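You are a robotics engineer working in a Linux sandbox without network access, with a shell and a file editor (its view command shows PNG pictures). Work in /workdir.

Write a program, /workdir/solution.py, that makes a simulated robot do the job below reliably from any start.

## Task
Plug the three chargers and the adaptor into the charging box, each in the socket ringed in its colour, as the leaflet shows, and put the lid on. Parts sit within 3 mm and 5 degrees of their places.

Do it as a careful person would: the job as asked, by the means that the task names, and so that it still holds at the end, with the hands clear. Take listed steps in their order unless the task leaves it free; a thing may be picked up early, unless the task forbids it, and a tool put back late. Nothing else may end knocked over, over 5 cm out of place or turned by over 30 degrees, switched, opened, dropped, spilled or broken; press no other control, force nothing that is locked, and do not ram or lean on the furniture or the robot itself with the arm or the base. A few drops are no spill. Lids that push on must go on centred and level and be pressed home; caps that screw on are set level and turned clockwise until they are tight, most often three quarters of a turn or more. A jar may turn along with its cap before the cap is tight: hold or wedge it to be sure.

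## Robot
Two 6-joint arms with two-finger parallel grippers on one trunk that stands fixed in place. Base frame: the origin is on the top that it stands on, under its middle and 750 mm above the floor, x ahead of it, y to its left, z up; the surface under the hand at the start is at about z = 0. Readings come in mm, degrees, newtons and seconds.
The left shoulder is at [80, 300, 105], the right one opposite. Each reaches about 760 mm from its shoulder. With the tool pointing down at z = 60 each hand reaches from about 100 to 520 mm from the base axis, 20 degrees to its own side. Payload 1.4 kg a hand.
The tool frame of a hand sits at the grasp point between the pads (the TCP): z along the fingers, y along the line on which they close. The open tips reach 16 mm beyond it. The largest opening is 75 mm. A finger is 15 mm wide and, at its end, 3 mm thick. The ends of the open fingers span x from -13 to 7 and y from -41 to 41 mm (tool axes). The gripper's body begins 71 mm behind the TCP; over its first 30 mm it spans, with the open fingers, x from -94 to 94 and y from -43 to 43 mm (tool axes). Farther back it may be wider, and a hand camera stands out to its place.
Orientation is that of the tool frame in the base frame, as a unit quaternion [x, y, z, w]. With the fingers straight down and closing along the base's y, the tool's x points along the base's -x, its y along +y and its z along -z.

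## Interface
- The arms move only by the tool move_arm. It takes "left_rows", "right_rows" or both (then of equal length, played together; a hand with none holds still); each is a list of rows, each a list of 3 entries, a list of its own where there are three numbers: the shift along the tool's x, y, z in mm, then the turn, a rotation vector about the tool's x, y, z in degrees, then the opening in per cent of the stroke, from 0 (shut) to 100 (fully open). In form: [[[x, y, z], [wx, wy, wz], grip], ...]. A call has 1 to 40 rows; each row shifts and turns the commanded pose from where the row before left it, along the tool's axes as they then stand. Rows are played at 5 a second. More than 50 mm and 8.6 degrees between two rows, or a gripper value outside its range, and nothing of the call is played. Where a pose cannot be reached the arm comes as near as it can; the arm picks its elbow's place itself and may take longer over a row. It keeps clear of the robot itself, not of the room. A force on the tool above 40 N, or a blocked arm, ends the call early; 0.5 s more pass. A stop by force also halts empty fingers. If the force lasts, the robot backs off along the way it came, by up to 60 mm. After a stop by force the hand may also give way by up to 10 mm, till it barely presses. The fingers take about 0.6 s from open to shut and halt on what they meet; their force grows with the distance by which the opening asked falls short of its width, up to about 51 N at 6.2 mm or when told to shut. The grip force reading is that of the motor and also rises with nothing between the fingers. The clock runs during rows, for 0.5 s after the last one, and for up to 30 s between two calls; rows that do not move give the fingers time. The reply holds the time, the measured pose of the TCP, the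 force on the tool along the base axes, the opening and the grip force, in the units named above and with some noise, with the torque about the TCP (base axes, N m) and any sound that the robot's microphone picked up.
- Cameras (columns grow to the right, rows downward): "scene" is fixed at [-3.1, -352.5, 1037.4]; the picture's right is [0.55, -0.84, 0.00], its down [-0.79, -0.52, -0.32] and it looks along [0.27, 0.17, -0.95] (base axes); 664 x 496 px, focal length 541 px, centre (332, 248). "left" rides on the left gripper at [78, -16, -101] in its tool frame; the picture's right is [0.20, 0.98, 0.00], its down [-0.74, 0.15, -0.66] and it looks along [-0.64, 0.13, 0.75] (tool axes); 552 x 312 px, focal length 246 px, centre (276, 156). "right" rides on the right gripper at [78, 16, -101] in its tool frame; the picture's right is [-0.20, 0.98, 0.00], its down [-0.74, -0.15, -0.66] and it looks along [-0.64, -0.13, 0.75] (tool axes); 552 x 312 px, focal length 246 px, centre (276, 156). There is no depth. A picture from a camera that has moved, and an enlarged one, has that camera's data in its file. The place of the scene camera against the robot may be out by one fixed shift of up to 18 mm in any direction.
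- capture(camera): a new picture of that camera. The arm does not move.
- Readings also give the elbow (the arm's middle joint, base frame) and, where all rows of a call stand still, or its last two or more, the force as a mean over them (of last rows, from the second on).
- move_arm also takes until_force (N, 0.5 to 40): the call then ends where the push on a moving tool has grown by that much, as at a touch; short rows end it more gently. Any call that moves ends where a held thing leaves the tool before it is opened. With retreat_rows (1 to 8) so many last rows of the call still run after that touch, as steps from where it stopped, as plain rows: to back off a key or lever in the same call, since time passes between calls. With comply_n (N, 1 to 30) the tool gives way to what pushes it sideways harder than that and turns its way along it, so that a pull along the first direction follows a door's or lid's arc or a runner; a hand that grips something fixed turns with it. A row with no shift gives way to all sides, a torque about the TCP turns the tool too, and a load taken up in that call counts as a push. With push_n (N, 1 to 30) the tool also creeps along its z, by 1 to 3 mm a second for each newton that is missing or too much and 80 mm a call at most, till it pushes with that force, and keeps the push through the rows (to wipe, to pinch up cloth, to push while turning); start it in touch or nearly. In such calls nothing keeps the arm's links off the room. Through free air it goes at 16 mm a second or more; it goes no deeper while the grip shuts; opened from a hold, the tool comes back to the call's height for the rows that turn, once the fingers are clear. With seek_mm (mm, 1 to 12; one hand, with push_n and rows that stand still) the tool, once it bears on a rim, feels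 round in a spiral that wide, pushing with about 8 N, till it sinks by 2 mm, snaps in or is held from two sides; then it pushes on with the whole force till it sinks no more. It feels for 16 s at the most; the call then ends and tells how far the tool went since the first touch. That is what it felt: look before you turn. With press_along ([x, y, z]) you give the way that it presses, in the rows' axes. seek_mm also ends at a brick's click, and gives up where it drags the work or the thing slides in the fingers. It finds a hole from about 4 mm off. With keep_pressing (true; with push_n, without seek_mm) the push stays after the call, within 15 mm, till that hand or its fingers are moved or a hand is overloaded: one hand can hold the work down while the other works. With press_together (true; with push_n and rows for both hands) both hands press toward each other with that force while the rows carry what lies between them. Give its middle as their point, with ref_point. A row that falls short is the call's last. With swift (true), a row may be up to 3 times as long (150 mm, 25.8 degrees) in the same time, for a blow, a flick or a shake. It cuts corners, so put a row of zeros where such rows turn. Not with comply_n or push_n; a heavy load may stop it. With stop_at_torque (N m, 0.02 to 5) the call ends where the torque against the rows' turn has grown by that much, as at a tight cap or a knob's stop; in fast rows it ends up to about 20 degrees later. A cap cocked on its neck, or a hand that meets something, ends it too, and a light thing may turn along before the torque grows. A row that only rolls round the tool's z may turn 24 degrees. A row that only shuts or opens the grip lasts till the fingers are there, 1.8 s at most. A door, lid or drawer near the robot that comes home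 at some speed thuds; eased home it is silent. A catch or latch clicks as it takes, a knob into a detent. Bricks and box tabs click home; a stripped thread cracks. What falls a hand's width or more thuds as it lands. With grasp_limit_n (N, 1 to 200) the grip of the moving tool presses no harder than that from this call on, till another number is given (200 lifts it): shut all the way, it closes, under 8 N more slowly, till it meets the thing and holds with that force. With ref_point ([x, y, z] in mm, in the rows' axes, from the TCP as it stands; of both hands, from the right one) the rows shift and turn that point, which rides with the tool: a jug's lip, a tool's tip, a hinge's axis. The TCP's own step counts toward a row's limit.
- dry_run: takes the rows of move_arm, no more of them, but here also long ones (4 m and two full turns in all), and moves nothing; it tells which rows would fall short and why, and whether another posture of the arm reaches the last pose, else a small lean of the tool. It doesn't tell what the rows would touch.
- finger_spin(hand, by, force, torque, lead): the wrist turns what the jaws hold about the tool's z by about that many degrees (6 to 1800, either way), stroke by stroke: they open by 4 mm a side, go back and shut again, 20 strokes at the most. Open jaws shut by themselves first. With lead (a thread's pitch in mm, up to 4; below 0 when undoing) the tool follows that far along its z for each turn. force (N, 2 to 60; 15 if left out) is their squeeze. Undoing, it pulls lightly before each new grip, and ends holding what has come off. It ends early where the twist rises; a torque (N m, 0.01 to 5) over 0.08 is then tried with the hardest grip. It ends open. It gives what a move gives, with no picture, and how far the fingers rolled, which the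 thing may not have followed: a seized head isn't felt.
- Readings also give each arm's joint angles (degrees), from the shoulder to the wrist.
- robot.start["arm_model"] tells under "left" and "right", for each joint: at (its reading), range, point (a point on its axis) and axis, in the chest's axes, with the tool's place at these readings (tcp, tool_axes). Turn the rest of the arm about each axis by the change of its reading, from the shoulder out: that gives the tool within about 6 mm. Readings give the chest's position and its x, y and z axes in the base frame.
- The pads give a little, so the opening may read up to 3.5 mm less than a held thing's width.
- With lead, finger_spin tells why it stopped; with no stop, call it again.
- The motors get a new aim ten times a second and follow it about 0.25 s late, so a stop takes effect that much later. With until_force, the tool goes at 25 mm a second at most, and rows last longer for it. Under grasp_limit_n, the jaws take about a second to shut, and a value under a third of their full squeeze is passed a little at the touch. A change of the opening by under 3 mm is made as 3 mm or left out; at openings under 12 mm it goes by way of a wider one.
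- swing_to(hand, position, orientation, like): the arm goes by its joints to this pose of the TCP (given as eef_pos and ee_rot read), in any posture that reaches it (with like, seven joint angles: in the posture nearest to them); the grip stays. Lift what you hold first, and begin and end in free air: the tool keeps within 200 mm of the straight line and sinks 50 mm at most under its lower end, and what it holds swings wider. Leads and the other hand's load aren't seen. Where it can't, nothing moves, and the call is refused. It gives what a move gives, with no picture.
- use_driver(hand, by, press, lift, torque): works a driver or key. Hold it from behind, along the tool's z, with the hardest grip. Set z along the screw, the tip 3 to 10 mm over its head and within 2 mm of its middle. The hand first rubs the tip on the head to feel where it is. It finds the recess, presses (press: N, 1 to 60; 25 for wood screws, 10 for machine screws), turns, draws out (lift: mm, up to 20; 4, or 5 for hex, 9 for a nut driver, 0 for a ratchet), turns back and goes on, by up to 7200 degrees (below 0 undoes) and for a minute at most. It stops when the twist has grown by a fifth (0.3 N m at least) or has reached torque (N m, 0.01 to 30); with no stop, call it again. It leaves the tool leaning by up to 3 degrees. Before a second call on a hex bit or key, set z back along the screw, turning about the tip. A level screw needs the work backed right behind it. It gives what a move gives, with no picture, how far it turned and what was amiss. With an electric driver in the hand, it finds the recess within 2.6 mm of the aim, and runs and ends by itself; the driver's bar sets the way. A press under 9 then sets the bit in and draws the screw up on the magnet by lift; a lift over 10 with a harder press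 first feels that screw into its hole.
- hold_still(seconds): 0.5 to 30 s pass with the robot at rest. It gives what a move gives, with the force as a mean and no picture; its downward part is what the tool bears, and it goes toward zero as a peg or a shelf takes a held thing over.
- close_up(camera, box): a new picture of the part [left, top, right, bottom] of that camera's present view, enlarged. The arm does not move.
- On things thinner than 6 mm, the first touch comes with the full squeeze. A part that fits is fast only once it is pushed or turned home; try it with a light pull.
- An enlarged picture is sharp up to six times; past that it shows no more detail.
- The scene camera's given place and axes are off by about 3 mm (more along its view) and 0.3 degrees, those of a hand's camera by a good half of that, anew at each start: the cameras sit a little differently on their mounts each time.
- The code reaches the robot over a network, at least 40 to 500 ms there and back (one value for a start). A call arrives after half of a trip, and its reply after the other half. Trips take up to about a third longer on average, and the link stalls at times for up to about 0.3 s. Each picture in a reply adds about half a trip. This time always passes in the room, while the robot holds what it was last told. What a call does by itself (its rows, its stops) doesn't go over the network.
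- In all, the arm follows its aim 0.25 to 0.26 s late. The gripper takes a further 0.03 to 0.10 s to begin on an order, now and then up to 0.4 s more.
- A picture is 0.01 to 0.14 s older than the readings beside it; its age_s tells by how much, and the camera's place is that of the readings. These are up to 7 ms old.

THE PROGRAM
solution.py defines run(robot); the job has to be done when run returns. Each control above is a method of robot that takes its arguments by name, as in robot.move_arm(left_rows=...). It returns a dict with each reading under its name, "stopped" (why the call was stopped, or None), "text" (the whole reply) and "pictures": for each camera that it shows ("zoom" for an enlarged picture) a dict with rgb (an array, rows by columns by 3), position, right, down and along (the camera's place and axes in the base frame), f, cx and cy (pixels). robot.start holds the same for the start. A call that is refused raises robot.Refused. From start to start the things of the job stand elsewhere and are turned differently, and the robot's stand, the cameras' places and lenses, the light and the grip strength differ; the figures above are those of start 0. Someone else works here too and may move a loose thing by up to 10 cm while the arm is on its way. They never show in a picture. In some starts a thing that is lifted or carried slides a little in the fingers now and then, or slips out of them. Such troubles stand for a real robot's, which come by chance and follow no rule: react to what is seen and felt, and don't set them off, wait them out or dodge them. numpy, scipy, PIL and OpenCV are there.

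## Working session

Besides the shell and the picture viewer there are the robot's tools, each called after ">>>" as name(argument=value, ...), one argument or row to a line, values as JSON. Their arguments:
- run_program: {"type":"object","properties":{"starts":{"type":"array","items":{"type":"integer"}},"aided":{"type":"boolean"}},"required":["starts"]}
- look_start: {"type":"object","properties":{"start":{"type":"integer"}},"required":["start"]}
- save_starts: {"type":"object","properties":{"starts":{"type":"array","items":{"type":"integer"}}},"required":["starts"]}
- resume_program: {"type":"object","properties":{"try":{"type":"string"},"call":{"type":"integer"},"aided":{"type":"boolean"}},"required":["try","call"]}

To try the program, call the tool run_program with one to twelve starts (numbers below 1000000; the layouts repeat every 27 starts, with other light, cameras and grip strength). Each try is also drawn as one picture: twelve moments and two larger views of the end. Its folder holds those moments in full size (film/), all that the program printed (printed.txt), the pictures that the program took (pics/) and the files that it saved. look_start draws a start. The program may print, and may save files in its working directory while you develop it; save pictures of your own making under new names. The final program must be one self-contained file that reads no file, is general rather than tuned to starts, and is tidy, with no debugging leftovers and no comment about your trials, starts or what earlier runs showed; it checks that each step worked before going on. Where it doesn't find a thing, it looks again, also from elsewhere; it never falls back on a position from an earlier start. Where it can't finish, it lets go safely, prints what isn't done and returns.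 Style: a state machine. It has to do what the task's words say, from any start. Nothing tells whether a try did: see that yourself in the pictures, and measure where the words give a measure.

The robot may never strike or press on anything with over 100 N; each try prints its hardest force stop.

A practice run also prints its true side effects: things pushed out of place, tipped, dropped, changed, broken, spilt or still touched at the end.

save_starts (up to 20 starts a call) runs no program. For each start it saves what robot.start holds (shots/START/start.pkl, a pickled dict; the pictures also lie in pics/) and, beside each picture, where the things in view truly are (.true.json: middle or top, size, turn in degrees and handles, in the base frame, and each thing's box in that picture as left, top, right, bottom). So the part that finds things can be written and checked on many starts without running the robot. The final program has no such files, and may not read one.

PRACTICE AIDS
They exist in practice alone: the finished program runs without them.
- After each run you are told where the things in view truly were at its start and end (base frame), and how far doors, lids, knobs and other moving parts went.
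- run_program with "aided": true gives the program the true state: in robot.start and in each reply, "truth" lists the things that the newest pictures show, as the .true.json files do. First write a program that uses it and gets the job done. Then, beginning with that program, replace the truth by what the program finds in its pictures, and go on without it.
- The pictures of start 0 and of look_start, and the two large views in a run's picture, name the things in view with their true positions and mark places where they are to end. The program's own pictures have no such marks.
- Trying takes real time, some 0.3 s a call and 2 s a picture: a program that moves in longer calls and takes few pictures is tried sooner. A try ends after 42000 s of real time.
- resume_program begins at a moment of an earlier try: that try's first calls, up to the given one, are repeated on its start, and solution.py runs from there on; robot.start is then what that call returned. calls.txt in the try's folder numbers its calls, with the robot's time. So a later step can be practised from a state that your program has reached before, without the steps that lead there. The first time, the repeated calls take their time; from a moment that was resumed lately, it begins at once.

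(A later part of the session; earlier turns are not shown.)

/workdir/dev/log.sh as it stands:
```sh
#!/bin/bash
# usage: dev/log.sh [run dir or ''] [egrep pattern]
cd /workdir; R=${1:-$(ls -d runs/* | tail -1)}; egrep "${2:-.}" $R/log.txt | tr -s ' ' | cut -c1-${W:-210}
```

>>> run_program(
  starts=[1],
  aided=true,
)

```text
start 1: the program ran to its end; ended at 241 s after 117 calls; force stops 0; side effects: none; picture: runs/012_start1/film.png
truly, at the start (base frame, mm): blue charger middle [458.0, -254.0, 35.0], turned -174.0 degrees; black charger middle [141.0, 32.0, 17.0], turned 17.0 degrees; pink charger middle [149.0, -67.0, 14.0], turned 107.0 degrees; grey adaptor middle [381.0, 46.0, 20.0], turned -68.0 degrees; charging box lid middle [338.0, 211.0, 18.0], turned 178.0 degrees; battery cover middle [350.0, 350.0, 8.0], turned -105.0 degrees; charger holder middle [343.0, -267.0, 14.0], turned -84.0 degrees; camera body middle [337.0, 434.0, 18.0], turned -78.0 degrees; charging box cord middle [543.0, -248.0, 21.0]; camera battery middle [230.0, 360.0, 14.0], turned -15.0 degrees; charging box plug middle [687.0, -320.0, 160.0], turned -90.0 degrees; charging box middle [270.0, -20.0, 41.0], turned -90.0 degrees; leaflet middle [598.0, 35.0, 133.0], turned -89.0 degrees; leaflet middle [559.0, 590.0, 133.0], turned -90.0 degrees
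truly, at the end (base frame, mm): blue charger middle [270.0, 68.0, 49.0], turned 90.0 degrees; black charger middle [141.0, 32.0, 17.0], turned 17.0 degrees; pink charger middle [149.0, -67.0, 14.0], turned 107.0 degrees; grey adaptor middle [381.0, 46.0, 20.0], turned -68.0 degrees; charging box lid middle [338.0, 211.0, 18.0], turned 178.0 degrees; wrist cuff middle [235.0, 740.0, 44.0], turned -82.0 degrees; marker block middle [240.0, 835.0, 16.0], turned -100.0 degrees; charger holder middle [343.0, -267.0, 14.0], turned -84.0 degrees; camera bracket middle [356.0, 788.0, 9.0], turned -96.0 degrees; steel thumb nut middle [225.0, 450.0, 8.0], turned 90.0 degrees; camera body middle [337.0, 434.0, 18.0], turned -78.0 degrees; charging box cord middle [543.0, -248.0, 21.0]; camera battery middle [230.0, 360.0, 14.0], turned -15.0 degrees; charging box middle [270.0, -20.0, 41.0], turned -90.0 degrees; leaflet middle [559.0, 590.0, 133.0], turned -90.0 degrees; battery cover middle [350.0, 350.0, 8.0], turned -105.0 degrees
setback inspect the black plug is not where it was
lution.py", line 1580, in recover
    raise setback
  File "solution.py", line 1686, in run
    try: state=state()
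               ~~~~~^^
  File "solution.py", line 1431, in inspect
    raise Setback(f"the {plug.name} plug is not where it was")
<run_path>.Setback: the black plug is not where it was
```

```bash
cd /workdir; dev/log.sh '' '==|>>|!!|identify|errors|Error|until'
```

```text
[0] == survey t=0 real=0
[9] identify grey m0.31 sh0.91 st0.55 li0.95 ha0.19 pin32/0.08 moved [ 0.1 -0.1 8. ] [-5.5 0.6 -0. ] err [-309.7 185.3 26.8]
[10] identify grey m0.31 sh0.95 st0.52 li0.95 ha0.21 pin40/0.06 moved [ 0.3 6.3 23.8] [-0. 0.2 0.5] err [-309.1 -263.8 25.1]
[11] identify grey m0.55 sh0.95 st0.66 li0.95 ha0.03 pin40/0.73 moved [-0.6 -0.1 1.5] [ 0.2 -0.2 -1.4] err [15.8 5.2 -4.2]
[12] identify pink m0.70 sh1.00 st0.87 li0.98 ha0.21 pin48/0.86 moved [-0.5 0.4 1.7] [ 0.3 -0. -0.7] err [13. 4.5 -4.8]
[13] identify black m0.17 sh0.95 st0.50 li0.76 ha0.32 pin40/0.34 moved [-0.3 -1.4 3.5] [-0.1 -0.2 -0.9] err [206.8 412. -3.4]
[14] identify black m0.04 sh0.60 st0.48 li0.99 ha0.61 pin2/0.00 moved [ 0.4 -6.8 5.8] [ 3.9 -0.6 -0.2] err [ -54.7 -291.1 11.7]
[15] identify black m-0.02 sh0.74 st0.34 li0.96 ha0.47 pin40/0.04 moved [-0.1 0. 2.6] [-7.4 -6.5 0.4] err [ 398. -665.6 -0.1]
[16] identify black m0.32 sh1.00 st0.60 li0.84 ha0.15 pin48/0.00 moved [-3.8 -2.9 -3.7] [ 15.4 -11.6 -1.5] err [207.8 315.4 -0.4]
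[17] identify black m0.27 sh0.33 st0.60 li0.90 ha0.21 pin0/0.00 moved [-0.4 -0.3 -0.4] [0. 0. 0.1] err [-40.6 393.2 15.1]
[18] identify blue m0.61 sh0.57 st0.86 li0.87 ha0.03 pin3/0.00 moved [-0.3 0.5 0.1] [0.1 0.4 0.5] err [17.7 1.4 -6.4]
[22] identify black m0.01 sh0.65 st0.43 li1.00 ha0.60 pin7/0.13 moved [ 0.4 -7.2 6.8] [ 2.6 -0.3 -0.1] err [ -54.7 -287. 11.2]
[23] identify black m0.04 sh0.99 st0.35 li0.77 ha0.17 pin48/0.21 moved [-2.4 3. 2.8] [ 4.1 10.9 -2.4] err [219.3 417.8 -10.6]
[24] identify black m0.13 sh0.46 st0.45 li0.78 ha0.23 pin0/0.00 moved [-0.3 -0.3 -0.1] [-0. -0. 0.6] err [ 305.4 -242.1 -3.1]
[25] identify black m-0.10 sh0.64 st0.29 li0.62 ha0.32 pin12/0.00 moved [-0.4 0.3 -0.1] [-0. 0.1 0.8] err [378.6 252. 1.6]
[26] identify black m0.29 sh0.51 st0.62 li1.00 ha0.23 pin0/0.00 moved [ 0.3 1.2 -6. ] [ -8.3 -14. 1.1] err [ 271.6 -201.5 -6.2]
[30] identify black m0.20 sh0.96 st0.51 li0.87 ha0.29 pin42/0.28 moved [ 0.7 -0.1 2.2] [-0.4 -2.7 0.3] err [207.1 410.7 -1.3]
[31] identify black m0.32 sh0.42 st0.66 li0.97 ha0.17 pin0/0.00 moved [0.6 0.4 0.8] [-0.5 -0.1 0.2] err [-33.1 423.3 -13.9]
[32] identify black m0.32 sh0.45 st0.73 li1.00 ha0.39 pin0/0.00 moved [ 1. -0.3 -0.4] [-0.1 -1.6 0.1] err [ -3.7 606.5 15.8]
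[33] identify black m0.38 sh0.30 st0.90 li1.00 ha0.36 pin0/0.00 moved [ 0.5 5.6 11. ] [-0.7 -1.1 -0.4] err [ -0.5 674.2 25.1]
[34] identify black m0.00 sh0.71 st0.40 li0.77 ha0.45 pin39/0.27 moved [ 0.1 -0.4 -0.9] [0. 0.1 2.3] err [-10.7 -45.5 -4.2]
[34] == choose t=46 real=58
[34] == inspect t=46 real=58
[47] errors [-0.7 0.3 0.5 2.3 1.1 -1.4] [23.9 3.8 -2.6] [-0.7 -0.5 -0. ] [-0.9 0.1 -0.1] res [4.1 0.7]
[52] identify blue m0.73 sh0.61 st0.98 li0.91 ha0.03 pin0/0.00 moved [-0.1 -0.5 -2. ] [-0.6 -0.2 0.9] err [11.2 1. -3. ]
[52] == choose t=100 real=88
[52] == take blue right w34 tilt -13 q[ 7. 27. -5. 66. 13. -88.] t=100 real=89
[58] move {'until_force': 14} None [0.9 0.7 0.9] | 
[62] == bring t=120 real=100
[62] == insert socket [283. 73. 33.] tilt -13 q[ 62. 32. -15. 64. -12. 62.] t=120 real=100
[80] >> over [-0.1 0.6 20.8] seen [-0.6 1. 20.4] [0.1 1.7 0.3] slip [ 0.1 -0.1 0.2] F [-0.9, 1.4, 0.0] true [268.0, 69.0, 64.0]
[81] move {'until_force': 10} None [1.7 2.9 5.3] | 
[82] >> down [-0.3 1.4 10.4] seen [ 0.5 0.4 10.6] [0.8 1.2 0.4] slip [0.4 0.1 0. ] F [1.7, 2.9, 5.3] true [269.0, 68.0, 54.0]
[84] >> 12 [ 1. -0.4 7.7] seen [0.4 0.3 8. ] [1.4 1. 0.8] slip [0.1 0. 0. ] F [-0.2, 1.3, 7.1] true [269.0, 68.0, 52.0]
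[86] >> 20 [-0.4 1.2 2.8] seen [0.4 0.2 4.7] [2.4 0.5 1.2] slip [ 0.2 0. -0.2] F [0.2, -0.5, 16.6] true [269.0, 68.0, 48.0]
[88] >> 26 [1.2 0.1 3.6] seen [0.5 0.2 4.9] [3.3 0.7 1.3] slip [ 0.4 -0. -0.3] F [-0.6, -1.6, 24.9] true [269.0, 68.0, 48.0]
[90] >> 30 [ 0.1 -0.1 2.7] seen [0.8 0.3 5.1] [3.9 0.2 1.4] slip [-0.1 0. -0.4] F [-3.9, -3.3, 28.5] true [269.0, 68.0, 48.0]
[92] == choose t=168 real=160
[92] == inspect t=168 real=163
[111] errors [ 0. -0.3 1.4 2.4 -0.6 1.6] [28.5 6.2 -1.7] [-0.2 0.5 0. ] [-0.2 0. -0.5] res [2. 0.6]
[114] identify black m-0.51 sh0.89 st0.02 li0.03 ha0.03 pin35/0.02 moved [ 0.6 -0.3 -0. ] [-0. -0. 0.2] err [ 11.3 689.9 2.7]
[116] identify black m0.03 sh0.39 st0.54 li0.59 ha0.30 pin0/0.00 moved [-2.3 9.6 -0.9] [ 0.9 1. 12.6] err [127.7 706.9 -0.1]
[117] identify black m0.11 sh0.83 st0.58 li0.26 ha0.07 pin19/0.01 moved [-0.3 -1.4 2.4] [ 0.3 -0.1 -0.6] err [112.6 812.7 7. ]
[117] !! SETBACK the black plug is not where it was
 _log('!! SETBACK',setback); _print('setback',n,setback); state=job.recover(setback)
```

```bash
cd /workdir && wc -l src/*.py dev/tail.py && cat src/10_geometry.py src/20_things.py
```

```text
  166 src/10_geometry.py
   88 src/20_things.py
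   84 src/30_kinematics.py
  137 src/40_arm.py
  289 src/50_vision.py
  240 src/55_eyes.py
  297 src/60_planning.py
  289 src/70_job.py
  101 dev/tail.py
 1691 total
"""Plug three chargers and an adaptor into the charging box and put the lid on.

A lying plug cannot be pushed into a socket with the grasp that lifts it, so it
is stood in the slot of the charger holder and taken again from above.  The
joint readings are too coarse for the pin holes: every grasp and insertion is
aimed by fitting the things' edges in the hand camera's pictures.

Lengths are in mm, poses are 4 x 4 matrices in the base frame.
"""
import itertools
import math

import cv2
import numpy as np
from scipy import ndimage
from scipy.optimize import least_squares
from scipy.spatial import ConvexHull
from scipy.spatial.transform import Rotation


class Setback(Exception):
    """A step did not work out; the state machine decides what comes next."""


# ---------------------------------------------------------------- geometry

def pose(rotation=None, position=(0, 0, 0)):
    out = np.eye(4)
    if rotation is not None:
        out[:3, :3] = rotation
    out[:3, 3] = position
    return out


def shift(x=0.0, y=0.0, z=0.0):
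    return pose(None, (x, y, z))


def spin(axis, radians):
    """Turns about coordinate axis 0, 1 or 2, for one angle or an array of them."""
    radians = np.asarray(radians, float)
    out = np.tile(np.eye(4), radians.shape + (1, 1))
    i, j = (axis + 1) % 3, (axis + 2) % 3
    out[..., i, i] = out[..., j, j] = np.cos(radians)
    out[..., j, i] = np.sin(radians)
    out[..., i, j] = -np.sin(radians)
    return out


def turn(axis, degrees):
    return spin("xyz".index(axis), np.radians(degrees))


def inverse(a):
    return np.linalg.inv(a)


def carry(a, points):
    """Points (n, 3) moved by one pose or by a stack of poses."""
    moved = np.asarray(points, float) @ np.swapaxes(a[..., :3, :3], -1, -2)
    return moved + (a[:3, 3] if a.ndim == 2 else a[..., None, :3, 3])


def unit(v):
    v = np.asarray(v, float)
    return v / np.maximum(np.linalg.norm(v, axis=-1, keepdims=True), 1e-9)


def nudged(a, step):
    """The pose shifted by step[:3] and turned about its origin by step[3:]."""
    return pose(cv2.Rodrigues(np.asarray(step[3:], float))[0] @ a[:3, :3], a[:3, 3] + step[:3])


def offset(a, b):
    """The step for which nudged(a, step) is b."""
    return np.r_[b[:3, 3] - a[:3, 3], Rotation.from_matrix(b[:3, :3] @ a[:3, :3].T).as_rotvec()]


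def gap(a, b):
    """Distance and angle (degrees) between two poses."""
    step = offset(a, b)
    return np.linalg.norm(step[:3]), math.degrees(np.linalg.norm(step[3:]))


def heading(a):
    return math.degrees(math.atan2(a[1, 0], a[0, 0]))


def standing(x, y, yaw=0.0, z=0.0):
    return shift(x, y, z) @ turn("z", yaw)


def covered(planes, eye, points, skin):
    """Which points a convex body (rows of normal and offset, shrunk by skin) hides from the eye."""
    rate = (points - eye) @ planes[:, :3].T
    at = -(planes[:, :3] @ eye + planes[:, 3] + skin) / np.where(np.abs(rate) < 1e-9, 1e-9, rate)
    enter, leave = np.where(rate < 0, at, -np.inf).max(1), np.where(rate >= 0, at, np.inf).min(1)
    return (enter < leave) & (enter < 1) & (leave > 0)


class Block:
    """A cuboid with rounded edges; paint names its colour."""

    def __init__(self, low, high, radius=0.0, paint=None, frame=None):
        low, high = np.array(low, float), np.array(high, float)
        self.half = (high - low) / 2
        self.radius, self.paint = radius, paint
        self.frame = (np.eye(4) if frame is None else frame) @ pose(None, (low + high) / 2)

    def at(self, frame):
        return Block(-self.half, self.half, self.radius, self.paint, frame @ self.frame)

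    def corners(self):
        return carry(self.frame, self.half * list(itertools.product((-1, 1), repeat=3)))

    def distance(self, points):
        over = np.abs((points - self.frame[:3, 3]) @ self.frame[:3, :3]) - self.half + self.radius
        return np.linalg.norm(np.maximum(over, 0), axis=-1) + np.minimum(over.max(-1), 0) - self.radius

    def hides(self, eye, points, skin):
        normals = np.vstack([self.frame[:3, :3].T, -self.frame[:3, :3].T])
        planes = np.c_[normals, -normals @ self.frame[:3, 3] - np.tile(self.half, 2)]
        return covered(planes, eye, points, skin)

    def edges(self, eye, spacing):
        """Rows of point, direction, outward normal and weight along the edges that face the eye."""
        eye, core = carry(inverse(self.frame), eye), self.half - self.radius
        rows = [np.empty((0, 10))]
        for axis, a, b in itertools.product(range(3), (-1, 1), (-1, 1)):
            pair, signs = [(axis + 1) % 3, (axis + 2) % 3], np.array([a, b])
            ray = signs * core[pair] - eye[pair]
            facing = signs * ray < 0
            length = core[axis] - 0.7
            if length < 1 or not facing.any() or (facing.all() and not core[pair].any()):
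                continue
            outward = unit(signs if facing.all() else (-ray[1], ray[0]))
            outward = outward * np.sign(outward @ signs)
            edge = np.zeros((int(math.sqrt(60 * length) / spacing) + 2, 10))
            edge[:, axis], edge[:, 3 + axis] = np.linspace(-length, length, len(edge)), 1
            edge[:, pair], edge[:, 6 + np.array(pair)] = signs * core[pair] + self.radius * outward, outward
            edge[:, 9] = 0.4 if facing.all() else 1.0
            rows.append(edge)
        rows, axes = np.vstack(rows), self.frame[:3, :3].T
        return np.c_[carry(self.frame, rows[:, :3]), rows[:, 3:6] @ axes, rows[:, 6:9] @ axes, rows[:, 9]]

    def patches(self, eye, spacing):
        """Points spread over the faces that look toward the eye."""
        eye, inner = carry(inverse(self.frame), eye), np.maximum(self.half - 3, 0)
        points = [np.empty((0, 3))]
        for axis in np.flatnonzero(np.abs(eye) - self.half > 0.25 * np.linalg.norm(eye)):
            ticks = [np.linspace(-h, h, int(2 * h / spacing) + 2) for h in inner]
            ticks[axis] = [math.copysign(self.half[axis], eye[axis])]
            points.append(list(itertools.product(*ticks)))
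        return carry(self.frame, np.vstack(points))


class Post(Block):
    """An upright cylinder."""

    def __init__(self, foot, radius, height):
        super().__init__((-radius, -radius, 0), (radius, radius, height), frame=foot)

    def distance(self, points):
        local = points - self.frame[:3, 3]
        over = np.stack([np.hypot(local[..., 0], local[..., 1]), np.abs(local[..., 2])], -1) - self.half[1:]
        return np.linalg.norm(np.maximum(over, 0), axis=-1) + np.minimum(over.max(-1), 0)
# ---------------------------------------------------------------- the things

PIN_LENGTH, PIN_SPACING, PIN_RADIUS = 19.0, 19.0, 2.0
BOX_HEIGHT, STRIP_TOP, RAIL_TOP = 82.0, 33.0, 27.0
RING_RADII, HOLE_RADIUS = (16.2, 21.0), 3.0
LID_LIP, LID_TOP, HANDLE_TOP, HANDLE_WIDTH = 6.0, 10.0, 35.0, 12.0
SOCKETS = {"blue": 88.0, "black": 36.0, "pink": -16.0, "grey": -68.0}  # in the leaflet's order


class Thing:
    """A rigid thing made of blocks; pose is None until it has been seen.

    Its marks are flat rings: (middle, inner radius, outer radius, paint).
    """

    def __init__(self, name, blocks, spacing, marks=()):
        self.name, self.blocks, self.spacing, self.marks = name, blocks, spacing, marks
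        self.pose = None
        self.not_at = []  # places where something else was taken for it

    def solids(self, at=None):
        return [block.at(self.pose if at is None else at) for block in self.blocks]

    def surface(self, spacing=9.0):
        """Points along the blocks' edges, to test the thing when it is carried."""
        points = []
        for block in self.blocks:
            ticks = [np.linspace(-h, h, max(2, int(2 * h / spacing) + 1)) for h in block.half]
            grid = np.array(list(itertools.product(*ticks)))
            points.append(carry(block.frame, grid[(np.abs(grid) >= block.half - 1e-6).sum(1) >= 2]))
        return np.vstack(points)


class Plug(Thing):
    """Origin between the pins' roots, x along the pair of pins, pins along -z."""

    def __init__(self, name, width, depth, height, overhang=0.0):
        self.size = np.array([width, depth, height])
        self.middle = np.array([-overhang, 0, height / 2])
        self.symmetric = overhang == 0
        pins = [Block((x - PIN_RADIUS, -PIN_RADIUS, -PIN_LENGTH), (x + PIN_RADIUS, PIN_RADIUS, 0), PIN_RADIUS)
                for x in (-PIN_SPACING / 2, PIN_SPACING / 2)]
        body = Block(self.middle - self.size / 2, self.middle + self.size / 2, 2.5, name)
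        super().__init__(name, [body] + pins, 2.0)

    def resting(self, face, x, y, yaw, floor=0.0):
        """Its pose with a face of LIES on a level floor and its body's middle over x, y."""
        turned = turn("z", yaw) @ LIES[face]
        height = floor + np.abs(turned[2, :3]) @ self.size / 2
        return shift(x, y, height) @ turned @ pose(None, -self.middle)

    def centre(self):
        return carry(self.pose, self.middle)

    def face(self):
        return max(LIES, key=lambda name: LIES[name][2, :3] @ self.pose[2, :3])


LIES = {"back": turn("x", 90), "front": turn("x", -90), "left": turn("y", -90),
        "right": turn("y", 90), "top": turn("x", 180), "bottom": np.eye(4)}


def make_plugs():
    return [Plug("blue", 34, 26, 34), Plug("black", 40, 34, 42),
            Plug("pink", 36, 28, 38), Plug("grey", 66, 40, 36, overhang=14.0)]


def make_box():
    """Origin under its middle, y along the row of sockets toward the blue one."""
    walls = [Block((x, -130, 0), (x + 3, 130, BOX_HEIGHT), 0.5) for x in (-55, 52)]
    walls += [Block((-52, y, 0), (52, y + 3, BOX_HEIGHT), 0.5) for y in (-130, 127)]
    marks = [((0, y, STRIP_TOP), *RING_RADII, name) for name, y in SOCKETS.items()]
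    marks += [((0, y + s * PIN_SPACING / 2, STRIP_TOP), 0, HOLE_RADIUS, None)
              for y in SOCKETS.values() for s in (-1, 1)]
    return Thing("box", walls + [Block((-25.5, -102, 0), (25.5, 118, STRIP_TOP), 1.0, "white")], 4.5, marks)


def make_holder():
    """Origin under its middle, x along the slot."""
    rails = [Block((-135, y, 4), (135, y + 20, RAIL_TOP), 0.5, "brown") for y in (-24.5, 4.5)]
    return Thing("holder", rails + [Block((-140, -30, 0), (140, 30, 4), 0.5)], 3.5)


def make_lid():
    """Origin under its middle, x along its length."""
    return Thing("lid", [
        Block((-131, -56, LID_LIP), (131, 56, LID_TOP), 0.5, "pale"),
        Block((-45, -HANDLE_WIDTH / 2, LID_TOP), (45, HANDLE_WIDTH / 2, HANDLE_TOP), 2.0, "brown")], 3.0)
```

```bash
cd /workdir && cat src/30_kinematics.py src/40_arm.py
```

```text
# ---------------------------------------------------------------- an arm's shape

BASES = {"left": np.array([60.0, 300.0, 0.0]), "right": np.array([60.0, -300.0, 0.0])}
SHOULDER, UPPER_ARM, FOREARM, WRIST = (20.0, 105.0), 264.0, (245.0, 60.0), 74.0
FLANGE = turn("y", 90) @ shift(44.0, 0, 166.3)
JOINT_LIMITS = np.radians([[-140, 140], [-80, 110], [-66, 85], [-88, 88], [-72, 72], [-118, 118]])
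STROKE = 75.0
FINGER_BACK = ([-75, -56, -50, -32, 16], [-96, -96, -75, -48, -6])  # tool z, x of the slanted edge
FINGER_THICKNESS = ([-75, -52, -12, 16], [21, 21, 7, 3])
FINGER_FRONT, FINGER_TIP = 7.0, 16.0


def camera_mount(side):
    s = 1 if side == "right" else -1
    axes = [[-0.203 * s, 0.9792, 0], [-0.7385, -0.153 * s, -0.6567], [-0.643, -0.1333 * s, 0.7542]]
    return pose(Rotation.from_matrix(np.array(axes).T).as_matrix(), (77.8, 16.05 * s, -101.35))


def link_frames(q):
    """Frames of upper arm, forearm, wrist and tool over the arm's base, for joints (..., 6)."""
    q = np.moveaxis(np.asarray(q, float), -1, 0)
    upper = spin(2, q[0]) @ shift(SHOULDER[0], 0, SHOULDER[1]) @ spin(1, q[1])
    fore = upper @ shift(z=UPPER_ARM) @ spin(1, q[2])
    wrist = fore @ shift(FOREARM[0], 0, FOREARM[1]) @ spin(1, q[3])
    return upper, fore, wrist, wrist @ shift(WRIST) @ spin(2, q[4]) @ spin(0, q[5]) @ FLANGE


def solve_joints(tool):
    """Joints for tool poses (..., 4, 4) over the arm's base; NaN beyond its length."""
    hub = tool @ inverse(FLANGE)
    yaw = np.arctan2(hub[..., 1, 3], hub[..., 0, 3])
    hub = spin(2, -yaw) @ hub
    pitch = np.arctan2(-hub[..., 2, 0], hub[..., 0, 0])
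    out = hub[..., 0, 3] - SHOULDER[0] - WRIST * np.cos(pitch)
    up = hub[..., 2, 3] - SHOULDER[1] + WRIST * np.sin(pitch)
    span = np.hypot(out, up)
    cosine = (UPPER_ARM ** 2 + span ** 2 - math.hypot(*FOREARM) ** 2) / (2 * UPPER_ARM * span)
    lean = np.arctan2(out, up) - np.arccos(np.where(np.abs(cosine) <= 1, cosine, np.nan))
    slope = np.arctan2(UPPER_ARM * np.cos(lean) - up, out - UPPER_ARM * np.sin(lean))
    slope = slope + math.atan2(FOREARM[1], FOREARM[0])
    return np.stack([yaw, lean, slope - lean, pitch - slope,
                     np.arcsin(np.clip(hub[..., 1, 0], -1, 1)),
                     np.arctan2(-hub[..., 1, 2], hub[..., 1, 1])], -1)


def joint_margin(q):
    """Degrees to the nearest joint limit; negative where the joints cannot be had."""
    margin = np.minimum(q - JOINT_LIMITS[:, 0], JOINT_LIMITS[:, 1] - q).min(-1)
    return np.degrees(np.nan_to_num(margin, nan=-1.0))


def hand_balls(side, opening):
    """Balls (x, y, z, radius) that fill the hand, swollen by the doubt about its turn."""
    balls = []
    for z in (14, 9, 3, -4, -12, -21, -31, -42, -54, -64):
        radius = np.interp(z, *FINGER_THICKNESS) / 2
        low, high = np.interp(z, *FINGER_BACK) + radius, FINGER_FRONT - radius
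        for x in np.linspace(low, high, int((high - low) / (3 + radius)) + 2):
            balls += [(x, s * (opening / 2 + radius), z, radius) for s in (-1, 1)]
    balls += [(x, y, -80, 17) for x in np.linspace(-82, -7, 4) for y in (-30, -10, 10, 30)]
    balls += [(-44, 0, -110, 31), (-44, 0, -140, 31), (-44, 0, -170, 36), (-83, 0, -185, 38),
              (-86, 0, -104, 16)]
    lens = np.array([88, 18 if side == "right" else -18, -112])
    balls += [(*((1 - t) * np.array([-15, 0, -126]) + t * lens), 7) for t in np.linspace(0.15, 0.8, 6)]
    balls = np.array(balls + [(*lens, 17)], float)
    balls[:, 3] += 0.025 * np.linalg.norm(balls[:, :3], axis=1)
    return balls


LINK_BALLS = (np.array([(0, 0, z, 42) for z in np.linspace(40, UPPER_ARM, 6)]),
              np.array([(x, 0, FOREARM[1], 38) for x in np.linspace(45, FOREARM[0], 6)]),
              np.array([(40, 0, 20, 42)]))


def finger_outlines(opening, margin=1.5):
    """Corner points of convex pieces that cover the fingers and the palm in a picture."""
    pieces = []
    for s in (-1, 1):
        for levels in ((FINGER_TIP + margin, -12), (-12, -32, -52, -75)):
            pieces.append(np.array([
                (x, s * (opening / 2 + y), z) for z in levels
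                for x in (FINGER_FRONT + margin, np.interp(z, *FINGER_BACK) - margin)
                for y in (-margin, np.interp(z, *FINGER_THICKNESS) + margin)]))
    return pieces + [Block((-96, -60, -75), (FINGER_FRONT, 60, -62)).corners()]
# ---------------------------------------------------------------- moving an arm

class Arm:
    """One arm: its calibrated kinematics, what it holds, and its moves."""

    # Doubt about the joints' zeros, the base's place and lean, and the camera's place.
    DOUBT = np.r_[np.radians([2.0] * 6), 10, 10, 4, np.radians([0.4, 0.4, 0.05]), 1.2, 1.2, 1.2]

    def __init__(self, link, side):
        self.link, self.side = link, side
        self.errors = np.zeros(len(self.DOUBT))
        self.sightings = []
        self.opening = STROKE
        self.held = None
        self.in_hand = None
        self.home = self.upright(50 if side == "left" else -20)

    @staticmethod
    def upright(yaw):
        """Joint readings with the hand drawn in, high over the table."""
        return np.radians([yaw, -10, 8, 85, 0, 0])

    def reading(self, name):
        return self.link.readings[f"{self.side}_{name}"]

    def width(self):
        return float(self.reading("width"))

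    def joints(self):
        read = pose(Rotation.from_quat(self.reading("ee_rot")).as_matrix(), self.reading("eef_pos"))
        return solve_joints(pose(None, -BASES[self.side]) @ read)

    def base(self, errors=None):
        return nudged(pose(None, BASES[self.side]), (self.errors if errors is None else errors)[6:12])

    def mount(self, errors=None):
        return pose(None, (self.errors if errors is None else errors)[12:]) @ camera_mount(self.side)

    def tool(self, q=None, errors=None):
        """Where the tool truly is at these joint readings."""
        errors = self.errors if errors is None else errors
        return self.base(errors) @ link_frames((self.joints() if q is None else q) + errors[:6])[3]

    def solve(self, tool):
        return solve_joints(inverse(self.base()) @ tool) - self.errors[:6]

    def calibrate(self, camera):
        """Refit the arm's errors, given where its camera truly is now."""
        self.sightings.append((self.joints(), camera))
        q = np.array([joints for joints, _ in self.sightings])
        seen = np.array([where for _, where in self.sightings])

        def misfit(scaled):
            errors = scaled * self.DOUBT
            tools, true = self.tool(q, errors), seen @ inverse(self.mount(errors))
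            turns = Rotation.from_matrix(true[:, :3, :3] @ np.swapaxes(tools[:, :3, :3], 1, 2))
            misses = np.c_[(true - tools)[:, :3, 3] / 1.0, np.degrees(turns.as_rotvec()) / 0.3]
            return np.r_[(misses / (1 + misses ** 2 / 9) ** 0.25).ravel(), scaled]

        self.errors = least_squares(misfit, self.errors / self.DOUBT).x * self.DOUBT

    def balls(self, q, opening):
        """Centres (n, m, 3) and radii (m) of the balls of hand and links; the links come last."""
        *links, tool = [self.base() @ frame for frame in link_frames(np.atleast_2d(q) + self.errors[:6])]
        parts = [(tool, hand_balls(self.side, opening))] + list(zip(links[::-1], LINK_BALLS[::-1]))
        return (np.concatenate([carry(frame, balls[:, :3]) for frame, balls in parts], 1),
                np.concatenate([balls[:, 3] for _, balls in parts]))

    def grip_value(self):
        return float(np.clip(100 * self.opening / STROKE, 0, 100))

    def play(self, path, **options):
        """Run through joint readings, one row each; returns why it stopped early, or None."""
        tools = link_frames(np.vstack([self.joints(), path]))[3]
        steps = inverse(tools[:-1]) @ tools[1:]
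        turns = np.degrees(Rotation.from_matrix(steps[:, :3, :3]).as_rotvec())
        rows = [[step[:3, 3].round(3).tolist(), twist.round(3).tolist(), self.grip_value()]
                for step, twist in zip(steps, turns)]
        for first in range(0, len(rows), 40):
            stopped = self.link.move(self.side, rows[first:first + 40], **options)
            if stopped:
                return stopped
        return None

    def wait(self, rows=2, **options):
        return self.link.move(self.side, [[[0, 0, 0], [0, 0, 0], self.grip_value()]] * rows, **options)

    def set_opening(self, opening):
        self.opening = min(opening, STROKE)
        self.wait(3)

    def line(self, goal, pace=20.0, **options):
        """Move the tool straight to a pose, by pace mm a row."""
        start = self.tool()
        distance, angle = gap(start, goal)
        count = math.ceil(max(distance / pace, angle / 6, 1))
        step = offset(start, goal)
        path = self.solve(np.array([nudged(start, step * k / count) for k in range(1, count + 1)]))
        if joint_margin(path[-1]) < -1.5 or np.isnan(path).any():
            raise Setback(f"the {self.side} arm cannot reach its aim")
        return self.play(np.vstack([path, path[-1]]), **options)

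    def settle(self, goal, within=1.0, tries=4, pace=20.0):
        """Move to a pose and make up for the joints' friction, which is worst in height."""
        for _ in range(tries):
            miss = offset(self.tool(), goal)
            if np.linalg.norm(miss * (1, 1, 0.4, 40, 40, 60)) < within:
                break
            stopped = self.line(goal, pace)
            if stopped:
                raise Setback(f"the {self.side} arm was stopped: {stopped}")

    def downward(self):
        return (-self.tool()[2, :3]).round(4).tolist()


class Link:
    """The calls to the robot, and its newest readings."""

    def __init__(self, robot):
        self.robot = robot
        self.readings = {name: value for name, value in robot.start.items() if name != "pictures"}

    def move(self, side, rows, **options):
        try:
            reply = self.robot.move_arm(**{f"{side}_rows": rows}, **options)
        except self.robot.Refused as refusal:
            raise Setback(f"a move was refused: {refusal}") from None
        self.readings.update(reply)
        return reply["stopped"]

    def picture(self, camera, box=None):
        if box is None:
            return self.robot.capture(camera=camera)["pictures"][camera]
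        return self.robot.close_up(camera=camera, box=box)["pictures"]["zoom"]
```

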